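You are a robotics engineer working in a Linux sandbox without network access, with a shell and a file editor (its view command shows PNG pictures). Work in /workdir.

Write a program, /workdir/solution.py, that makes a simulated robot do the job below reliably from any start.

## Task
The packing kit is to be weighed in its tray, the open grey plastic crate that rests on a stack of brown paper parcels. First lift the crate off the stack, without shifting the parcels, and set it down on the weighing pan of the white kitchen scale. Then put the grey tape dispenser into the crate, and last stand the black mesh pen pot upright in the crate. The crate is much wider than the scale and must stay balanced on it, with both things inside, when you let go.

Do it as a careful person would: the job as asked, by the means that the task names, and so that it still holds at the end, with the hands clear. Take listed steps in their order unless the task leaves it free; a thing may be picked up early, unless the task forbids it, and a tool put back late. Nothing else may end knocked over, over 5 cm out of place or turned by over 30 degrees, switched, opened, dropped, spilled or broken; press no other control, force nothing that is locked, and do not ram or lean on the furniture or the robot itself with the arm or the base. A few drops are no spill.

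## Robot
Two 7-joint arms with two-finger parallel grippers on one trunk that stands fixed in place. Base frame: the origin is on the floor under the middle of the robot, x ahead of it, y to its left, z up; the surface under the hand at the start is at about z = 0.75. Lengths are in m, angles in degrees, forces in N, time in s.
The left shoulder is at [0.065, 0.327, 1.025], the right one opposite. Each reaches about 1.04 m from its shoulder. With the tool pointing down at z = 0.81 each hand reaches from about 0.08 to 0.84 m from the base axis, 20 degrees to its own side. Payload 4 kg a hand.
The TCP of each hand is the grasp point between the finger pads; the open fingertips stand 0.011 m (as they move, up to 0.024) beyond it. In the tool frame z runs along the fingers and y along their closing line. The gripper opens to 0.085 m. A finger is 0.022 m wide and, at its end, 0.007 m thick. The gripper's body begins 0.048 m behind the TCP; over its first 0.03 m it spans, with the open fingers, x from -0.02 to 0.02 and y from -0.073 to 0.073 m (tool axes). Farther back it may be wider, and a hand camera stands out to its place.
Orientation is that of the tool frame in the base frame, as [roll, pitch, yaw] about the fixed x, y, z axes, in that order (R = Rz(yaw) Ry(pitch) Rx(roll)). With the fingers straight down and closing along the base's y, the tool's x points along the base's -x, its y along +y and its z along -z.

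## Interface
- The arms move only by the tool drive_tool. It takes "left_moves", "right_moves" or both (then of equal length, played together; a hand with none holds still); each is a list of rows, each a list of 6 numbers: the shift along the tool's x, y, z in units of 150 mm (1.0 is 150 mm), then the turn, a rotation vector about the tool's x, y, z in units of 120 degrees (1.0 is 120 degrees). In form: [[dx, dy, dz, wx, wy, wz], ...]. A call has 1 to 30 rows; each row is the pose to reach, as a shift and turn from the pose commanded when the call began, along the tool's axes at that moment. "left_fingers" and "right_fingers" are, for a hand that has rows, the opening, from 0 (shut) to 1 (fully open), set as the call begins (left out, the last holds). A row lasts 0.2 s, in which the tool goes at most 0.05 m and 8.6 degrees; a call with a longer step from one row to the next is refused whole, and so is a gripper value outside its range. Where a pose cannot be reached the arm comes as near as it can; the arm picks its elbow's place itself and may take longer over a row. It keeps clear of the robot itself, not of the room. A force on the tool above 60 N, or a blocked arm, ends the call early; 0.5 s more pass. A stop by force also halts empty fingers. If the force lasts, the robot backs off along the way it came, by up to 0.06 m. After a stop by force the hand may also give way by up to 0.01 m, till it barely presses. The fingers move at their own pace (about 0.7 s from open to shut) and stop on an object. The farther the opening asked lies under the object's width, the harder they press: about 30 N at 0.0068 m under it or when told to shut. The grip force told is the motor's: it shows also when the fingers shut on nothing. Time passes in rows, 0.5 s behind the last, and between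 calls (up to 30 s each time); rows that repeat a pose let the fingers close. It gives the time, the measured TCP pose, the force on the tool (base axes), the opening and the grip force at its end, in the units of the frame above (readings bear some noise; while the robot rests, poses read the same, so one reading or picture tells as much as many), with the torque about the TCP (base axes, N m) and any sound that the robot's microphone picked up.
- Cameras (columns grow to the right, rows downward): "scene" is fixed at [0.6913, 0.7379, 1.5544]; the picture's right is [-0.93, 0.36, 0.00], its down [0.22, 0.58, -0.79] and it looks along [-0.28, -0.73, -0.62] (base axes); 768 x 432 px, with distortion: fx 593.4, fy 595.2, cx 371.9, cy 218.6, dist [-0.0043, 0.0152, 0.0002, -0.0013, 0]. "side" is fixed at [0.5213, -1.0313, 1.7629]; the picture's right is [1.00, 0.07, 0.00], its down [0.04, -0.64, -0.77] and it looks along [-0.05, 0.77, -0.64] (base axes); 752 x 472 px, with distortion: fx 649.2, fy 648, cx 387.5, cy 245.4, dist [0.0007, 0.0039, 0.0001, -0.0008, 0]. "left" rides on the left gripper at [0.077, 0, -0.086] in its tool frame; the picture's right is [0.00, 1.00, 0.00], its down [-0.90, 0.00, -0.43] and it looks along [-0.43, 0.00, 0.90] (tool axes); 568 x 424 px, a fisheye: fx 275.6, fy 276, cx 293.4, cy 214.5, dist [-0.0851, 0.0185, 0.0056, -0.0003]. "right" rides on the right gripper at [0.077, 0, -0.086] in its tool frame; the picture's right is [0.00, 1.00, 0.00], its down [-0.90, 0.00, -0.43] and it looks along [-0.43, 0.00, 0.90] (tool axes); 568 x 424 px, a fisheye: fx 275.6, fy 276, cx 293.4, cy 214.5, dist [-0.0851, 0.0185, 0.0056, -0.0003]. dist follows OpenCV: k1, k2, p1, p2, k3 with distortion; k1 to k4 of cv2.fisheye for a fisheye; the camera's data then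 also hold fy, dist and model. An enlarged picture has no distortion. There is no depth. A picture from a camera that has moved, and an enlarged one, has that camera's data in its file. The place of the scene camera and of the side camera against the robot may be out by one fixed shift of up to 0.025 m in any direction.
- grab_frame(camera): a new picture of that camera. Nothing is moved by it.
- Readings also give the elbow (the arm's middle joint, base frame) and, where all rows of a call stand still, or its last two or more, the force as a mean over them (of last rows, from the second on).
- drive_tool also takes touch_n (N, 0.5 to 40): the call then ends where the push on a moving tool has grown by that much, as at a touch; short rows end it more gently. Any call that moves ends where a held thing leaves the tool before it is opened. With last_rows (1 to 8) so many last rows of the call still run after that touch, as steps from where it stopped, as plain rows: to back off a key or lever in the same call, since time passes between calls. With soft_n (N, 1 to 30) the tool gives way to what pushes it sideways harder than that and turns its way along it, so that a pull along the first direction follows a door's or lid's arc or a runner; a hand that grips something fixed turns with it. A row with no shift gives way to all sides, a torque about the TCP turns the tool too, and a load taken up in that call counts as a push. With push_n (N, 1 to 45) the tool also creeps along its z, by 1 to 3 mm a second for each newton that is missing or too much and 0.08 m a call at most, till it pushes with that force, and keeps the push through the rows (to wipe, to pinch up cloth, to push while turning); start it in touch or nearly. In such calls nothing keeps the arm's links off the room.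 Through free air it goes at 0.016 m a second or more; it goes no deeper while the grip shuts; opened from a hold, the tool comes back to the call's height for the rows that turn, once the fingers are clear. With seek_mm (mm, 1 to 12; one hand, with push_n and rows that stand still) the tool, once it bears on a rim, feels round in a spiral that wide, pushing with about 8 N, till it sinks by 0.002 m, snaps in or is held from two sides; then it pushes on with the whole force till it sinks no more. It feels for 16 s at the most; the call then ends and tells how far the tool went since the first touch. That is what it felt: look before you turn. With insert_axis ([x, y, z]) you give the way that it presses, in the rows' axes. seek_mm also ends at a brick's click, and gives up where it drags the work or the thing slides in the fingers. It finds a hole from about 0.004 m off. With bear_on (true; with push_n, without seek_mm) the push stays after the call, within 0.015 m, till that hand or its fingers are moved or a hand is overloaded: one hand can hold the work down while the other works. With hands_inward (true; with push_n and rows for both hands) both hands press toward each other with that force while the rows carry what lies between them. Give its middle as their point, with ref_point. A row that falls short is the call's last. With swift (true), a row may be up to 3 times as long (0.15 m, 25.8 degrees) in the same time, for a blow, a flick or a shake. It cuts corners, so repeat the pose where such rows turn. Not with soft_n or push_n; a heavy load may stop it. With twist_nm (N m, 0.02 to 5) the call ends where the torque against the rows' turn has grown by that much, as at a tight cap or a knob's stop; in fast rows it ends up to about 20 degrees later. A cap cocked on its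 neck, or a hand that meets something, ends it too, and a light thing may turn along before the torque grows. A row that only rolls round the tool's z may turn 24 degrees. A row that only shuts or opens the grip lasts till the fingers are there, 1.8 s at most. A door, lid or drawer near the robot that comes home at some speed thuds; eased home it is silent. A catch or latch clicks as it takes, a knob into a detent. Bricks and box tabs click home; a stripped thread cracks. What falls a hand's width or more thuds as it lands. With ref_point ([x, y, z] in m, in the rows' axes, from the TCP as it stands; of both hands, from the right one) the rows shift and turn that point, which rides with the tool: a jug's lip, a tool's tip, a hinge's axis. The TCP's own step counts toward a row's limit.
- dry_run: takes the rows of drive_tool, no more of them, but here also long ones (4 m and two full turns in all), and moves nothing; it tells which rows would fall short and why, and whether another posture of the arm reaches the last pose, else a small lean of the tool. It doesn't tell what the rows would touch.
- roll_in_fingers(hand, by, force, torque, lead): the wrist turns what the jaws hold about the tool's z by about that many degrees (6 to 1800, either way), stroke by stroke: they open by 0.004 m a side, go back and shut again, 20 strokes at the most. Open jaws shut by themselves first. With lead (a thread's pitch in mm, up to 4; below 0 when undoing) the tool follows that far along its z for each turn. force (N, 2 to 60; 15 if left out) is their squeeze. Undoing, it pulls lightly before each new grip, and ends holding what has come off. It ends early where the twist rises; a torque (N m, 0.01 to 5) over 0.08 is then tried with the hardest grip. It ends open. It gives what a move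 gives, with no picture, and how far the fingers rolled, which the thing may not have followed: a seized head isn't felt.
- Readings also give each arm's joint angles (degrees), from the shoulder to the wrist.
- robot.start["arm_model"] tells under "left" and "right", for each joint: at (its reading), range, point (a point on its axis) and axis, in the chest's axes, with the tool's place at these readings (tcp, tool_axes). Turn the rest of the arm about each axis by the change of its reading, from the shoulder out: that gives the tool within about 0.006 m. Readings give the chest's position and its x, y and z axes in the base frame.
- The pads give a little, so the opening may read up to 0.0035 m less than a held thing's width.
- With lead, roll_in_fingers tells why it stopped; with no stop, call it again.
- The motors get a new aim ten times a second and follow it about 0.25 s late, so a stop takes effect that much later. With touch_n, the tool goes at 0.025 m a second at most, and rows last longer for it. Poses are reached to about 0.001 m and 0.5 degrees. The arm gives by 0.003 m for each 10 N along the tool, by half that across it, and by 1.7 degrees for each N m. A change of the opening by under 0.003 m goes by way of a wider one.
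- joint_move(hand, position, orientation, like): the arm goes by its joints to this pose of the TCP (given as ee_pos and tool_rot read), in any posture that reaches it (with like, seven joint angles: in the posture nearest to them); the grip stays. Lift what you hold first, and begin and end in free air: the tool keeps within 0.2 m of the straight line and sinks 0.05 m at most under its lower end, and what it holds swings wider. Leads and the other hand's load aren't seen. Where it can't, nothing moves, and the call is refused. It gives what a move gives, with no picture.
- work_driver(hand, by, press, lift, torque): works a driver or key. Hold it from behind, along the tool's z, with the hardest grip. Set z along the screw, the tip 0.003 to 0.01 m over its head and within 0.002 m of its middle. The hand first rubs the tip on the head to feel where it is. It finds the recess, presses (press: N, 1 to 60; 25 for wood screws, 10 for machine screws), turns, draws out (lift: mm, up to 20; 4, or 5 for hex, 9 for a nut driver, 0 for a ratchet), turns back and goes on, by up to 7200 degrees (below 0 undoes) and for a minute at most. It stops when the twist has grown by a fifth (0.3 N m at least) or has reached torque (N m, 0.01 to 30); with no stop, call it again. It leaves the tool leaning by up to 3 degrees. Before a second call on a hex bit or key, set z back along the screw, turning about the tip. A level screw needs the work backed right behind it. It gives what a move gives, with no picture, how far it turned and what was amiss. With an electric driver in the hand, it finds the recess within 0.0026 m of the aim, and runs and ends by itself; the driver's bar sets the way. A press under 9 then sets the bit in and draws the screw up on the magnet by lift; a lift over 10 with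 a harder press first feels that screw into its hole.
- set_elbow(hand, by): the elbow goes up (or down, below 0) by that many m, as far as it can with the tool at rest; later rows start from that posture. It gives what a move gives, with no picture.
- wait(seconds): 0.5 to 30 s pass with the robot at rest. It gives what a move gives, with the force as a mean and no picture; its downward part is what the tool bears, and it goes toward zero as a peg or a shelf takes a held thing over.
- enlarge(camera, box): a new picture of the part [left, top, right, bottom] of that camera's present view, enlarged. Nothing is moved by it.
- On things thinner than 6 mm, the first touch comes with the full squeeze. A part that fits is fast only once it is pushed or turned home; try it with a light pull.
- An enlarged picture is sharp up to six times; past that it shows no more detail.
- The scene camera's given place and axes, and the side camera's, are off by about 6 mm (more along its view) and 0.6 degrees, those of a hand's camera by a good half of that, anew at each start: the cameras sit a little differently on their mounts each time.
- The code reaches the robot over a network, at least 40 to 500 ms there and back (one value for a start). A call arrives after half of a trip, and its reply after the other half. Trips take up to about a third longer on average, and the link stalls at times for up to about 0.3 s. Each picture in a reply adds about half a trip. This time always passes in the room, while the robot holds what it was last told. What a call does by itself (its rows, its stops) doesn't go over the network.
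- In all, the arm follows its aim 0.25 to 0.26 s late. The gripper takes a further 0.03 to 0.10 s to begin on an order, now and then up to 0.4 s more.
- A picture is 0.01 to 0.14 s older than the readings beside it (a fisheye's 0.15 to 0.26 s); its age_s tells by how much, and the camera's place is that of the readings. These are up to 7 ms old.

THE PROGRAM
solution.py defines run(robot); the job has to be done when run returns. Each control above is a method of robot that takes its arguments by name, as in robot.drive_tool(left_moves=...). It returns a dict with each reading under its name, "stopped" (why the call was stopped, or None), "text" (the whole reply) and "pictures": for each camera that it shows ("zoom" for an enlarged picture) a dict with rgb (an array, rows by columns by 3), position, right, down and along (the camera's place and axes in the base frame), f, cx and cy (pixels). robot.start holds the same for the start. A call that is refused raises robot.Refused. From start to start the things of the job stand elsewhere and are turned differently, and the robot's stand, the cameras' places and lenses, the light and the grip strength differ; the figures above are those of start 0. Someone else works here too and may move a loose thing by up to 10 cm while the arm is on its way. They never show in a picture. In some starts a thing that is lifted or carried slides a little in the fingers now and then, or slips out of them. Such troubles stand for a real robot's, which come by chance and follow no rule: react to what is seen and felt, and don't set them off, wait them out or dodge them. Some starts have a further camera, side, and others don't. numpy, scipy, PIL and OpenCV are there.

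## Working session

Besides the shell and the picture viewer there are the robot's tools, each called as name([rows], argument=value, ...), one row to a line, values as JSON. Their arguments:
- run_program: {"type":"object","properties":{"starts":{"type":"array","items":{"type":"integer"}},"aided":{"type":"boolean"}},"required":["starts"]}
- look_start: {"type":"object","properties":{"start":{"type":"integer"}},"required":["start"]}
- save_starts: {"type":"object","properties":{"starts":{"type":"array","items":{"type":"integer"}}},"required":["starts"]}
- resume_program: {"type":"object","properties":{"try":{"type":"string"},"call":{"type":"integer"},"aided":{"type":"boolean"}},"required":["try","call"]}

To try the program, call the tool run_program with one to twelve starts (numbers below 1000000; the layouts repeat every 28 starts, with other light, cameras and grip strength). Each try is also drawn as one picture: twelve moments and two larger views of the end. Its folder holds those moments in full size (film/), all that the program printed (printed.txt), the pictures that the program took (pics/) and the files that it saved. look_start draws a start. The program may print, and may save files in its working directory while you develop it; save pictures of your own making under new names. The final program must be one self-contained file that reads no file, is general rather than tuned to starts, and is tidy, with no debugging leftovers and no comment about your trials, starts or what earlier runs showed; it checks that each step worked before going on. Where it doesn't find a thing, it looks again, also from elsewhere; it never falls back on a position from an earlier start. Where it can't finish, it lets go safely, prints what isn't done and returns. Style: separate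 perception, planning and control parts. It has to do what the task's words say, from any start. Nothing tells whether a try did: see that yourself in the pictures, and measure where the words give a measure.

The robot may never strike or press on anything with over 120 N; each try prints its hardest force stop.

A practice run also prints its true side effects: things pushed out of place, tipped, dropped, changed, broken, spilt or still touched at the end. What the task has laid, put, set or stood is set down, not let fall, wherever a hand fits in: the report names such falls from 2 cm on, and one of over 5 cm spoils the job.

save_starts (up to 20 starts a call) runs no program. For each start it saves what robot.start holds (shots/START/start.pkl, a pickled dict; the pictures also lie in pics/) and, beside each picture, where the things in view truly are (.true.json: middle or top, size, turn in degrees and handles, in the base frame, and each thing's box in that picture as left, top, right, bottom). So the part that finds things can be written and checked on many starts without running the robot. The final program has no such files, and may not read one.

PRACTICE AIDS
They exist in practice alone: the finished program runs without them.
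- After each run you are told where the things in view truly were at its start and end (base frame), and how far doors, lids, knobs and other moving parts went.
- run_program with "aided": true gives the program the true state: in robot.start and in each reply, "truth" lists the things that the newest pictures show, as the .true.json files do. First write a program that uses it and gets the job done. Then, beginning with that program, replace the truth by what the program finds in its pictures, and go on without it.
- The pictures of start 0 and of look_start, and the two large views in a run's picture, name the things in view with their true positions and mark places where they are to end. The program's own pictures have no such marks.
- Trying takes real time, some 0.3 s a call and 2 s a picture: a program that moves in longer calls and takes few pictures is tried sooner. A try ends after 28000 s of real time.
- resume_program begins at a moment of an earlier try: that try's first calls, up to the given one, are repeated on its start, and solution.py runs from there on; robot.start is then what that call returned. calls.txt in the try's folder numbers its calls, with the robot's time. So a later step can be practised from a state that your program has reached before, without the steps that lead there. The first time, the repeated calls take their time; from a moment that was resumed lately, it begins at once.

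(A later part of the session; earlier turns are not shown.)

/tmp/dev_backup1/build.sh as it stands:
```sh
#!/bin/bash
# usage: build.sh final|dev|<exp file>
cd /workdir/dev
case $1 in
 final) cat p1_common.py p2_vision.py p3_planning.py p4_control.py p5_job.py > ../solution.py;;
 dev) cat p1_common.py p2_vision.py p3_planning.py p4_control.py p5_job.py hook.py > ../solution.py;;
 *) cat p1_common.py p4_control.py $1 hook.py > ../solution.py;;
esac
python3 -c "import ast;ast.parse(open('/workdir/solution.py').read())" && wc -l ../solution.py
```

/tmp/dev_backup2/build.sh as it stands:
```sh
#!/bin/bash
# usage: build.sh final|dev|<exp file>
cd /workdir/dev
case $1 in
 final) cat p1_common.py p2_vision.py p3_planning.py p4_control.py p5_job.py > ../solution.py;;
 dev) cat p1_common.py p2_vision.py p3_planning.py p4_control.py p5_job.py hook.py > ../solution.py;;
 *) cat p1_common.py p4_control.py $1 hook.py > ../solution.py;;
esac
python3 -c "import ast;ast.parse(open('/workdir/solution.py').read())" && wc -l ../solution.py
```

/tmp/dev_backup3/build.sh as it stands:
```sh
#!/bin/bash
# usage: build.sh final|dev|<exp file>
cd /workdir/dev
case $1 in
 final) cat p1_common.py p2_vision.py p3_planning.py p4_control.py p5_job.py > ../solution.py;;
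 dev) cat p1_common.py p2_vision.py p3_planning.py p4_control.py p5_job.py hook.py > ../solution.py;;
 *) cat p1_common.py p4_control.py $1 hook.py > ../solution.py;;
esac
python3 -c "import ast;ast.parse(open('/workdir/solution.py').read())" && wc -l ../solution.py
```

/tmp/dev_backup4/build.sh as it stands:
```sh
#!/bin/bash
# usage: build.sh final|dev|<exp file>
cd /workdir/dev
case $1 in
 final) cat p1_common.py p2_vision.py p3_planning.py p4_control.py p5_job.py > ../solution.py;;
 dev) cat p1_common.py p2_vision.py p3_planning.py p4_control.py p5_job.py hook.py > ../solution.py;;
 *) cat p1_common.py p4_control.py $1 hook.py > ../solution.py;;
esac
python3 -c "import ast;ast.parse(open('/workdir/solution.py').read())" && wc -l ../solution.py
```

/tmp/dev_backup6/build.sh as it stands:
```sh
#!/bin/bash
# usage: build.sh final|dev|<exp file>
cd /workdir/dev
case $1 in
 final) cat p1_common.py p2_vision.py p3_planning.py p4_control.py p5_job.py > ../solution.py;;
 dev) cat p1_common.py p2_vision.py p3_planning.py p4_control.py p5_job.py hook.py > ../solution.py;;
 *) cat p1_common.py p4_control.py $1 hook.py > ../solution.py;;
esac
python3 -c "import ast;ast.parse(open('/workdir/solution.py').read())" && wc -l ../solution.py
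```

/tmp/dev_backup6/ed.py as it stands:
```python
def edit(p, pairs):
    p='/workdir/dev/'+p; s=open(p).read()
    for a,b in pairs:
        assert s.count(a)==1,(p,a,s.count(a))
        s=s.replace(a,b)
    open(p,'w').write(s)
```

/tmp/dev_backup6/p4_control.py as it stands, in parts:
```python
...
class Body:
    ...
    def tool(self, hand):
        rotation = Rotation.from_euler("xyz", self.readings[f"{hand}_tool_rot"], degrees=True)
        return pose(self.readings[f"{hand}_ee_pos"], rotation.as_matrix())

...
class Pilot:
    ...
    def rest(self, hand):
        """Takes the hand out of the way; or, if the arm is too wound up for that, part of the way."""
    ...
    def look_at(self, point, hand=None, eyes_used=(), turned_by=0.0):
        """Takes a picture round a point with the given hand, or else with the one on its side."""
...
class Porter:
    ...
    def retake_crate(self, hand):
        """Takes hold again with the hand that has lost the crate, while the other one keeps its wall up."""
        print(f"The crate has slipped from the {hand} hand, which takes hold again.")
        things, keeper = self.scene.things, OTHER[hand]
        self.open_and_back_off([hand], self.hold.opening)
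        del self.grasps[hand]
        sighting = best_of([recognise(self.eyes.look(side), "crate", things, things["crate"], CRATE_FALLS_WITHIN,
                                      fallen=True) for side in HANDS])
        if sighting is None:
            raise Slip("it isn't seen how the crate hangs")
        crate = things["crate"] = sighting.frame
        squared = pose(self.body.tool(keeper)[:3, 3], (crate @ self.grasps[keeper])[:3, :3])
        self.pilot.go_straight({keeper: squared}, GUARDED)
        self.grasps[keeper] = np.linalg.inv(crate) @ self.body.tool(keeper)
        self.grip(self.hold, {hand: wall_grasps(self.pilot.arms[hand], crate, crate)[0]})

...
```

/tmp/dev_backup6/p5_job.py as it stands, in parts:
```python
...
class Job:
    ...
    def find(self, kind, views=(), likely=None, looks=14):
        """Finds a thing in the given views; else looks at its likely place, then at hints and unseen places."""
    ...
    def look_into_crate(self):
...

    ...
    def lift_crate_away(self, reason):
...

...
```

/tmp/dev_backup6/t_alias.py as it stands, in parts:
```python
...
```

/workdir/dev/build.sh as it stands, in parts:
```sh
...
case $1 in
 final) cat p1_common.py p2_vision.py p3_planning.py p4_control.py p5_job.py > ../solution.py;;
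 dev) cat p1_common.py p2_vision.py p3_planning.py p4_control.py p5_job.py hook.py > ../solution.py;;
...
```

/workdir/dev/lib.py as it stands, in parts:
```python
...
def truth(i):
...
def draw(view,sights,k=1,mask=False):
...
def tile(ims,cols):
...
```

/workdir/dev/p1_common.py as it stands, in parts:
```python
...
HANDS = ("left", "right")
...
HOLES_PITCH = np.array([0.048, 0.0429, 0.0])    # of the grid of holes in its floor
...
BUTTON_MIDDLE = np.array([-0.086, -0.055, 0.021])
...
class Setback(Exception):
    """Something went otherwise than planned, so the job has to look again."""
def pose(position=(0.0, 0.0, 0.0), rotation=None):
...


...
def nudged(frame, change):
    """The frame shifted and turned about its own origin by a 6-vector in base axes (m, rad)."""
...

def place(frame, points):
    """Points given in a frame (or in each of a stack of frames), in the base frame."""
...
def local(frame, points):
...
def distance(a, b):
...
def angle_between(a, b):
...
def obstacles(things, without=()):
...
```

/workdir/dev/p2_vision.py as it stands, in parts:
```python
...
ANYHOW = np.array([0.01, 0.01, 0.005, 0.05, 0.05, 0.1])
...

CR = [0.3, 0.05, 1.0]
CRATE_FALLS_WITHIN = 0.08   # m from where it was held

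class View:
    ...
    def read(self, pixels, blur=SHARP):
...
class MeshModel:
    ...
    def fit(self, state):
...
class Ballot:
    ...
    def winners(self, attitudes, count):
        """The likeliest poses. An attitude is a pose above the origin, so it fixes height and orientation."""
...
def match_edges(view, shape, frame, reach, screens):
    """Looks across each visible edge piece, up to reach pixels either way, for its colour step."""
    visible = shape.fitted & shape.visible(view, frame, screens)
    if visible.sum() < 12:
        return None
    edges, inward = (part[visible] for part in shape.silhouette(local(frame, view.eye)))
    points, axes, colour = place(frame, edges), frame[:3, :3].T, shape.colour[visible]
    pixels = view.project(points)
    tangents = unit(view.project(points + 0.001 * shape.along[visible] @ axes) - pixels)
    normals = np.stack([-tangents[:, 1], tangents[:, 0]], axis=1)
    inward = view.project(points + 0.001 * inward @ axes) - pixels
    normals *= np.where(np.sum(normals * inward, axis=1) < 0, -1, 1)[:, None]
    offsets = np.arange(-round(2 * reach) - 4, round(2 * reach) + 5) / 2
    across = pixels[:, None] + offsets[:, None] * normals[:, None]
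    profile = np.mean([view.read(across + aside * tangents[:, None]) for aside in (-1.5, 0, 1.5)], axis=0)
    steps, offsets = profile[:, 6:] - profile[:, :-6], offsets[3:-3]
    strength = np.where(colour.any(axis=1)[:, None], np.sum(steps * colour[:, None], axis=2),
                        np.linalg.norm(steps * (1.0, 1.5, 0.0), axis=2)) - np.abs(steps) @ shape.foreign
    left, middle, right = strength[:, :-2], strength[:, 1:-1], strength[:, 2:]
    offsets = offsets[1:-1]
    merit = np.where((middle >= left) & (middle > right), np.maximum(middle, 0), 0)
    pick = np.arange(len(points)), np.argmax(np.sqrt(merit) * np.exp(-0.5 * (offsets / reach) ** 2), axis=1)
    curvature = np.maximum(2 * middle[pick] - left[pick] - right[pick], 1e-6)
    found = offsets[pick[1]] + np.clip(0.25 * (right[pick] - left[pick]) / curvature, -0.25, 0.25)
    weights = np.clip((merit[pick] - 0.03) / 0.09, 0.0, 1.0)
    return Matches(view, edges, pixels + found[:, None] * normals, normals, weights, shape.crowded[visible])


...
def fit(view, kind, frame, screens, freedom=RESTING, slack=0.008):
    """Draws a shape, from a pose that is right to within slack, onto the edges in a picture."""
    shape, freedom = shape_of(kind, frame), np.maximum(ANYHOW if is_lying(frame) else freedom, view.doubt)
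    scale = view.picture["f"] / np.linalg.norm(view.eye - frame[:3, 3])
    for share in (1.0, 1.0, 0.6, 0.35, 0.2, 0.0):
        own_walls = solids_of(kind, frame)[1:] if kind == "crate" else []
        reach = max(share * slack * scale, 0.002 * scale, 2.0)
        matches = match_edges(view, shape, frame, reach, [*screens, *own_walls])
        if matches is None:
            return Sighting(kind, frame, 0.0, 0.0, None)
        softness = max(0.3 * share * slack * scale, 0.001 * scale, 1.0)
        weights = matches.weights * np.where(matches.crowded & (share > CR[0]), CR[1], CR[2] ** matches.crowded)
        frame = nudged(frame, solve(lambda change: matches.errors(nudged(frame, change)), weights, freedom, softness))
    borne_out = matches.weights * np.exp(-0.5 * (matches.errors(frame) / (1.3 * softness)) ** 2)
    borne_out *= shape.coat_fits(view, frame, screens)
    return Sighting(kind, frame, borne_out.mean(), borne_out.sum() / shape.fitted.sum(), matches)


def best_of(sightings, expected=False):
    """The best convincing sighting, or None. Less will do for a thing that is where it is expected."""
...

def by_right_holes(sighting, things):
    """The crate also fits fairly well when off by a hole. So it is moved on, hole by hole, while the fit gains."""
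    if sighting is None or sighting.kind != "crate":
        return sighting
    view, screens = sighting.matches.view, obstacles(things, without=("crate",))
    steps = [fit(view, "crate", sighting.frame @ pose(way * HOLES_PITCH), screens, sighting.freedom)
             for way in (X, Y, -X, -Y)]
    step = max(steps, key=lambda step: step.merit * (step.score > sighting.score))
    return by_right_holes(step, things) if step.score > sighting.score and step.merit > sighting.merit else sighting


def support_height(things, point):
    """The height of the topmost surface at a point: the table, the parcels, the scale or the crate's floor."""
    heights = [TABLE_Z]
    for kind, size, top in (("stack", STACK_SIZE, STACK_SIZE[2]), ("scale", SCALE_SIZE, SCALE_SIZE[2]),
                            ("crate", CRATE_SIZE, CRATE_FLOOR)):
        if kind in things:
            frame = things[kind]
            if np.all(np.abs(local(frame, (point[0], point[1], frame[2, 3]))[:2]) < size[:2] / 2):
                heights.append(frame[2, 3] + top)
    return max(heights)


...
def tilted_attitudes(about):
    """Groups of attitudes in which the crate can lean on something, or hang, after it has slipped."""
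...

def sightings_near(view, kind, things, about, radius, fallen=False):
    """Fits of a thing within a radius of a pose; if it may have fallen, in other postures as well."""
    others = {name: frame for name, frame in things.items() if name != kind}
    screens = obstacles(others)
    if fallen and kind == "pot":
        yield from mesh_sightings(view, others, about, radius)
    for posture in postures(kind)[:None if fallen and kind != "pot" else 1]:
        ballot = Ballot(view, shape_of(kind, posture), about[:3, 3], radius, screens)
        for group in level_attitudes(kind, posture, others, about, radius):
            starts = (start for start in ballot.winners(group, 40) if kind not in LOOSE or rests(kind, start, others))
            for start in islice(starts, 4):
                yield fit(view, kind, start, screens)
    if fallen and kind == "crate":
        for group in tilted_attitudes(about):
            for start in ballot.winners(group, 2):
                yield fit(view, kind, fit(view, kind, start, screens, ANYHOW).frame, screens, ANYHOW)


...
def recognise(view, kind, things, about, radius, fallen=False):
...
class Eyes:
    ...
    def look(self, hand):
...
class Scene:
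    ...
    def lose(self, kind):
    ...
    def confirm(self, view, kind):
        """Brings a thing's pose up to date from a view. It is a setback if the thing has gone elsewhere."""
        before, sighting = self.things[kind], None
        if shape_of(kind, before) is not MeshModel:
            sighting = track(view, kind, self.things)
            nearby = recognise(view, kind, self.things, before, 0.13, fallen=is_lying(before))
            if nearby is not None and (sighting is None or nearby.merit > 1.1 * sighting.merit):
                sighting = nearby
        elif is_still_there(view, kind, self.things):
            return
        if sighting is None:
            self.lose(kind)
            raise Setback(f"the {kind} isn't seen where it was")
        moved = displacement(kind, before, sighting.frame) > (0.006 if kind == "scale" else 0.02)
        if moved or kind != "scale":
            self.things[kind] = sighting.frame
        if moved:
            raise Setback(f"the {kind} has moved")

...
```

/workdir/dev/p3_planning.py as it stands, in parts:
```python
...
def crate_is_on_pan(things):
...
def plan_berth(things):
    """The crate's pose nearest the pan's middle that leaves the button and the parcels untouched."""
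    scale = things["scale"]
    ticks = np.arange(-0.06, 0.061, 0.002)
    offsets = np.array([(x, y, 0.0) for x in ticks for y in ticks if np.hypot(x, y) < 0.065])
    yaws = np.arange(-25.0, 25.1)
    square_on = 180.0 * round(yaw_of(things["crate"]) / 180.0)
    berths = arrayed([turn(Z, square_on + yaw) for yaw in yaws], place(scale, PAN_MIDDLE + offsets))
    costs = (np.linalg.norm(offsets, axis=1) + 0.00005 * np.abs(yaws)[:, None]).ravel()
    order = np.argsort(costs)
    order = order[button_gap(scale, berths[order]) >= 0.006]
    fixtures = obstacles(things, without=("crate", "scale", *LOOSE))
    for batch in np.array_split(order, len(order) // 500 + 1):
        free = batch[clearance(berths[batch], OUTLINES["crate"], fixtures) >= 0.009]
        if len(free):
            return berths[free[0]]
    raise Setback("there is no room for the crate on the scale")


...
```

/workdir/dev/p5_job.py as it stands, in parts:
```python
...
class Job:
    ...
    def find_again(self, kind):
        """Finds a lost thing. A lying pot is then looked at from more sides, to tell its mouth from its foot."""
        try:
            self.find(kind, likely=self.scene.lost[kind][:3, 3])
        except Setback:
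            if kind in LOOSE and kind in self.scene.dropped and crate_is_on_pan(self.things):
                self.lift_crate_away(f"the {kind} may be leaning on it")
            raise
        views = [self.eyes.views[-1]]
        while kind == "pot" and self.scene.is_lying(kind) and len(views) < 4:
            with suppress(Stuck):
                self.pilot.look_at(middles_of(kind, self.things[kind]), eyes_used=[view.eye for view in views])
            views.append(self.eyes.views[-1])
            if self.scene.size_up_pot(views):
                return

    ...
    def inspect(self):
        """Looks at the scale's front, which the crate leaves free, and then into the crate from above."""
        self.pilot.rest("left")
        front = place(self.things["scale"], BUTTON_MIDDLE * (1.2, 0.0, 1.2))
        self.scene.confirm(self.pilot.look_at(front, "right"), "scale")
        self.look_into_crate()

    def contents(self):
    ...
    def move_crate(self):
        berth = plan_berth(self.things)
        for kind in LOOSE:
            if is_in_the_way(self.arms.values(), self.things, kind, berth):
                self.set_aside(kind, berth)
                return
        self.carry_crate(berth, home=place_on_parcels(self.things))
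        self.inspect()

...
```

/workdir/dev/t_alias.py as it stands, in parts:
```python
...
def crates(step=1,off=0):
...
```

```bash
cd /workdir/dev; cat > /tmp/v.py <<'E'
import sys; sys.path.insert(0,'/workdir/dev')
from t_alias import *
CR[:]=(0.3,0.1,1); rng=np.random.default_rng(0); ims=[]
for v,true,th,tilt in crates(4):
    scr=obstacles(th)
    start=nudged(true,rng.normal(size=6)*(0.003,0.003,0.003,0.025,0.025,0.015))
    s0=fit(v,'crate',fit(v,'crate',start,scr,ANYHOW).frame,scr,ANYHOW); st=fit(v,'crate',true,scr,ANYHOW,0.003)
    b=max([fit(v,'crate',true@pose(w*HOLES_PITCH),scr,ANYHOW) for w in (X,Y,-X,-Y)],key=lambda s:s.merit)
    if s0.merit<1.03*b.merit or distance(s0.frame,true)>0.004:
        print(v.run,v.call,v.hand,tilt,'start',(local(true,start[:3,3])*1000).round(0),round(angle_between(start,true),1),'end',(local(true,s0.frame[:3,3])*1000).round(0),round(angle_between(s0.frame,true),1),f'{s0.score:.2f}/{s0.merit:.2f} true {st.score:.2f}/{st.merit:.2f} alias {b.score:.2f}/{b.merit:.2f}',(local(true,b.frame[:3,3])*1000).round(0))
        if st.merit<1.03*b.merit: ims+=[draw(v,[st]),draw(v,[b])]
cv2.imwrite('/tmp/a.png',tile(ims[:8],2))
E
python3 /tmp/v.py
```

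```text
015_start10 35 right 0 start [-7.  0. -4.] 1.3 end [ 0.  0. -0.] 0.0 0.78/0.37 true 0.78/0.37 alias 0.84/0.40 [50.  0. -1.]
015_start10 99 left 0 start [-3.  0. -2.] 1.5 end [ -8. -12.   1.] 1.0 0.79/0.30 true 0.77/0.30 alias 0.79/0.31 [ 2. 50. -4.]
015_start3 11 left 0 start [-2. -0.  2.] 3.1 end [-0. -0.  0.] 0.0 0.89/0.46 true 0.89/0.46 alias 0.90/0.46 [48.  1.  0.]
015_start6 101 left 0 start [ 3. -2.  5.] 2.3 end [ 5. 11. 10.] 3.5 0.75/0.22 true 0.88/0.29 alias 0.82/0.25 [ -4. -50.  -6.]
016_start1 0 right 0 start [0. 6. 1.] 1.4 end [-0.  4. -1.] 2.2 0.92/0.46 true 0.93/0.49 alias 0.86/0.40 [-48.  -1.   0.]
016_start1 56 right 0 start [ 0. -5. -1.] 1.4 end [5. 0. 2.] 1.6 0.73/0.32 true 0.73/0.32 alias 0.69/0.29 [ 6. 42.  4.]
017_start11 11 left 0 start [-1.  0. -3.] 1.5 end [-0.  0. -0.] 0.0 0.99/0.40 true 0.99/0.40 alias 0.95/0.40 [ 0. 42.  0.]
019_start4 0 right 0 start [1. 1. 3.] 0.9 end [ 0.  5. -1.] 1.5 0.94/0.47 true 0.97/0.49 alias 0.91/0.43 [-48.  -0.   0.]
019_start4 139 right 0 start [ 1.  1. -8.] 1.8 end [ 4. -0.  2.] 1.5 0.78/0.36 true 0.82/0.40 alias 0.74/0.33 [ 6. 42.  4.]
019_start4 179 right 0 start [ 1.  4. -1.] 5.6 end [-0. -0.  4.] 1.7 0.60/0.20 true 0.82/0.32 alias 0.67/0.26 [ -0. -41.   5.]
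023_start25 153 left 0 start [-4. -4. -1.] 3.4 end [ 2. 17. 13.] 2.5 0.86/0.33 true 0.85/0.32 alias 0.75/0.29 [ 1. 48.  3.]
025_start4 0 right 0 start [ 0. -1.  6.] 0.5 end [ 0.  5. -1.] 1.5 0.94/0.47 true 0.97/0.49 alias 0.91/0.43 [-48.  -0.   0.]
026_start21 66 left 0 start [-1. -0.  4.] 1.5 end [ 1.  5. -2.] 0.7 0.89/0.32 true 0.92/0.33 alias 0.86/0.31 [ 2. 49. -5.]
026_start3 0 right 0 start [-1. -1. -1.] 2.4 end [ 0.  5. -2.] 1.9 0.96/0.46 true 0.97/0.47 alias 0.92/0.41 [-48.   1.  -1.]
028_start13 67 right 0 start [4. 6. 2.] 4.3 end [-15.  11.  -3.] 7.0 0.54/0.13 true 0.93/0.33 alias 0.78/0.25 [-48.  -0.   5.]
032_start13 196 right 0 start [ 2. -2.  2.] 1.2 end [2. 0. 1.] 0.7 0.63/0.28 true 0.79/0.33 alias 0.75/0.32 [ 1. 42.  2.]
033_start118 0 right 0 start [-6.  5. -6.] 2.1 end [ 0.  4. -1.] 1.2 0.95/0.48 true 0.97/0.50 alias 0.81/0.36 [-48.  -3.   3.]
```

```bash
cd /workdir/dev; cat > /tmp/e.py <<'E'
exec(open('ed.py').read())
s=open('p2_vision.py').read()
a=s.index('def by_right_holes'); b=s.index('def support_height'); open('p2_vision.py','w').write(s[:a]+s[b:])
edit('p2_vision.py',[
("CR = [0.3, 0.05, 1.0]\n",""),
("np.where(matches.crowded & (share > CR[0]), CR[1], CR[2] ** matches.crowded)","np.where(matches.crowded & (share > 0.3), 0.1, 1.0)"),
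('''def sightings_near(view, kind, things, about, radius, fallen=False):''','''def tilted_sightings(view, ballot, about, screens):
    """Fits of a crate that may be leaning. Its floor also fits when off by a hole, so that is tried each way."""
    def fitted(start):
        return fit(view, "crate", fit(view, "crate", start, screens, ANYHOW).frame, screens, ANYHOW)

    best = max((fitted(start) for group in tilted_attitudes(about) for start in ballot.winners(group, 2)),
               key=lambda sighting: sighting.merit, default=None)
    for steps in product((-1, 0, 1), (-1, 0, 1), [0]) if best else []:
        yield fitted(best.frame @ pose(HOLES_PITCH * steps))


def sightings_near(view, kind, things, about, radius, fallen=False):'''),
('''        for group in tilted_attitudes(about):
            for start in ballot.winners(group, 2):
                yield fit(view, kind, fit(view, kind, start, screens, ANYHOW).frame, screens, ANYHOW)
''','''        yield from tilted_sightings(view, ballot, about, screens)
'''),
("nearby.merit > 1.1 * sighting.merit","nearby.merit > 1.15 * sighting.merit"),
])
edit('p4_control.py',[
('''        sighting = best_of([recognise(self.eyes.look(side), "crate", things, things["crate"], CRATE_FALLS_WITHIN,
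                                      fallen=True) for side in HANDS])
''','''        sighting = best_of(sighting for side in HANDS
                           for sighting in sightings_near(self.eyes.look(side), "crate", things, things["crate"],
                                                          CRATE_FALLS_WITHIN, fallen=True)
                           if distance(sighting.frame @ self.grasps[keeper], self.body.tool(keeper)) < 0.028)
'''),
])
edit('p3_planning.py',[
('''    """The crate's pose nearest the pan's middle that leaves the button and the parcels untouched."""''','''    """The crate's pose nearest the pan's middle that leaves the button and the parcels untouched, or None."""'''),
('''    raise Setback("there is no room for the crate on the scale")
''','''    return None
''')])
edit('p5_job.py',[
('''        try:
            self.find(kind, likely=self.scene.lost[kind][:3, 3])
''','''        last = self.scene.lost[kind]
        if kind == "scale" and "crate" in self.things and distance(self.things["crate"], last) < 0.2:
            self.lift_crate_away("it hides the scale")
        try:
            self.find(kind, likely=last[:3, 3])
'''),
('''        """Looks at the scale's front, which the crate leaves free, and then into the crate from above."""
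        self.pilot.rest("left")
        front = place(self.things["scale"], BUTTON_MIDDLE * (1.2, 0.0, 1.2))
        self.scene.confirm(self.pilot.look_at(front, "right"), "scale")
        self.look_into_crate()
''','''        """Looks into the crate from above, and then at the scale's front, which the crate should leave free."""
        self.look_into_crate()
        if crate_is_on_pan(self.things):
            front = place(self.things["scale"], BUTTON_MIDDLE * (1.2, 0.0, 1.2))
            self.scene.confirm(self.pilot.look_at(front), "scale")
'''),
('''        berth = plan_berth(self.things)
''','''        berth = plan_berth(self.things)
        if berth is None:
            self.scene.lose("scale")
            raise Setback("no room is seen for the crate on the scale")
'''),
])
E
python3 /tmp/e.py; grep -n "fallen=" p*.py | cut -c1-160; grep -l "crate has moved" ../runs/0[23]*/printed.txt; grep -l "finger met" ../runs/0[23]*/printed.txt; python3 - <<'E'
from lib import *
print(sorted({round(truth(i)['scale'][1,3],3) for i in range(28)}))
E
./brief.sh 033_start113
```

```text
p2_vision.py:636:def sightings_near(view, kind, things, about, radius, fallen=False):
p2_vision.py:658:def recognise(view, kind, things, about, radius, fallen=False):
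p2_vision.py:788:                sightings += sightings_near(view, kind, self.things, last, CRATE_FALLS_WITHIN, fallen=True)
p2_vision.py:818:            nearby = recognise(view, kind, self.things, before, 0.13, fallen=is_lying(before))
p4_control.py:224:                                                          CRATE_FALLS_WITHIN, fallen=True)
../runs/027_start3/printed.txt
../runs/028_start3/printed.txt
../runs/022_start26/printed.txt
../runs/023_start25/printed.txt
../runs/033_start113/printed.txt
[np.float64(-0.15), np.float64(-0.1), np.float64(-0.05)]
[ 0 0.0] TRUE delivery crate [0.46, 0.3, 0.92] -90.0 0
[ 0 0.0] TRUE tape dispenser [0.379, -0.492, 0.786] -178.0 0
[ 0 0.0] TRUE pen pot [0.69, 0.042, 0.799] 35.0 0
[ 1 7.3] spot crate -> True 2.6s
[ 1 7.3] spot scale -> True 1.6s
[ 7 21.7] spot stack -> True 
[ 7 21.7] spot fan -> True 1.2s
[ 7 21.7] spot dispenser -> True 16.2s
[ 7 21.7] spot pot -> True 27.6s
[ 13 33.6] take pot
[ 19 59.9] grip RAISED Setback('a finger met something on its way to the pot')
[ 23 68.1] TRUE pen pot [0.746, 0.113, 0.799] 33.0 0
[ 23 68.1] confirm <view left 23> pot RAISED Setback('the pot has moved')
[ 24 68.1] take crate
[ 32 96.1] set_down (0.560,-0.099,0.768 y10.0 t0.0)
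[ 34 99.4] TRUE delivery crate [0.46, 0.299, 0.95] -90.0 0
[ 36 104.8] TRUE delivery crate [0.509, 0.099, 0.947] -85.0 1
[ 38 110.2] TRUE delivery crate [0.558, -0.103, 0.948] -80.0 1
[ 52 151.8] TRUE delivery crate [0.557, -0.103, 0.828] -80.0 0
[ 56 159.0] take dispenser
[ 63 188.8] set_down (0.533,-0.135,0.780 y180.0 t0.0)
[ 75 230.9] TRUE delivery crate [0.558, -0.103, 0.828] -80.0 0
[ 75 230.9] TRUE tape dispenser [0.535, -0.137, 0.816] -180.0 0
[ 78 249.1] take pot
[ 85 272.5] set_down (0.515,-0.032,0.780 y60.0 t0.0)
[ 94 307.8] TRUE pen pot [0.516, -0.031, 0.829] 91.0 0
```

```bash
cd /workdir/dev; sed -i 's/^except Diverged as e: print(.DIVERGED.,e)/except Diverged as e: print("DIVERGED",e,{k:v[:3,3].round(4).tolist() for k,v in job.things.items()})/' replay.py; python3 replay.py 033_start116; ./build.sh dev
```

```text
The pot is set aside first.
The crate has slipped from the left hand, which takes hold again.
DIVERGED call 44: drive_tool left_moves [ 0.05  0.01  0.22  0.02 -0.08  0.  ] was [-0.25  0.01  0.14  0.02 -0.09  0.  ] {'crate': [0.4935, 0.1548, 0.8722], 'scale': [0.4903, -0.1013, 0.75], 'stack': [0.4549, 0.2984, 0.75], 'fan': [0.88, -0.0896, 0.75], 'dispenser': [0.3931, -0.3734, 0.75], 'pot': [0.8252, 0.129, 0.75]}
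033_start116 calls 44 peak 289 MB cpu 183
2293 ../solution.py
```

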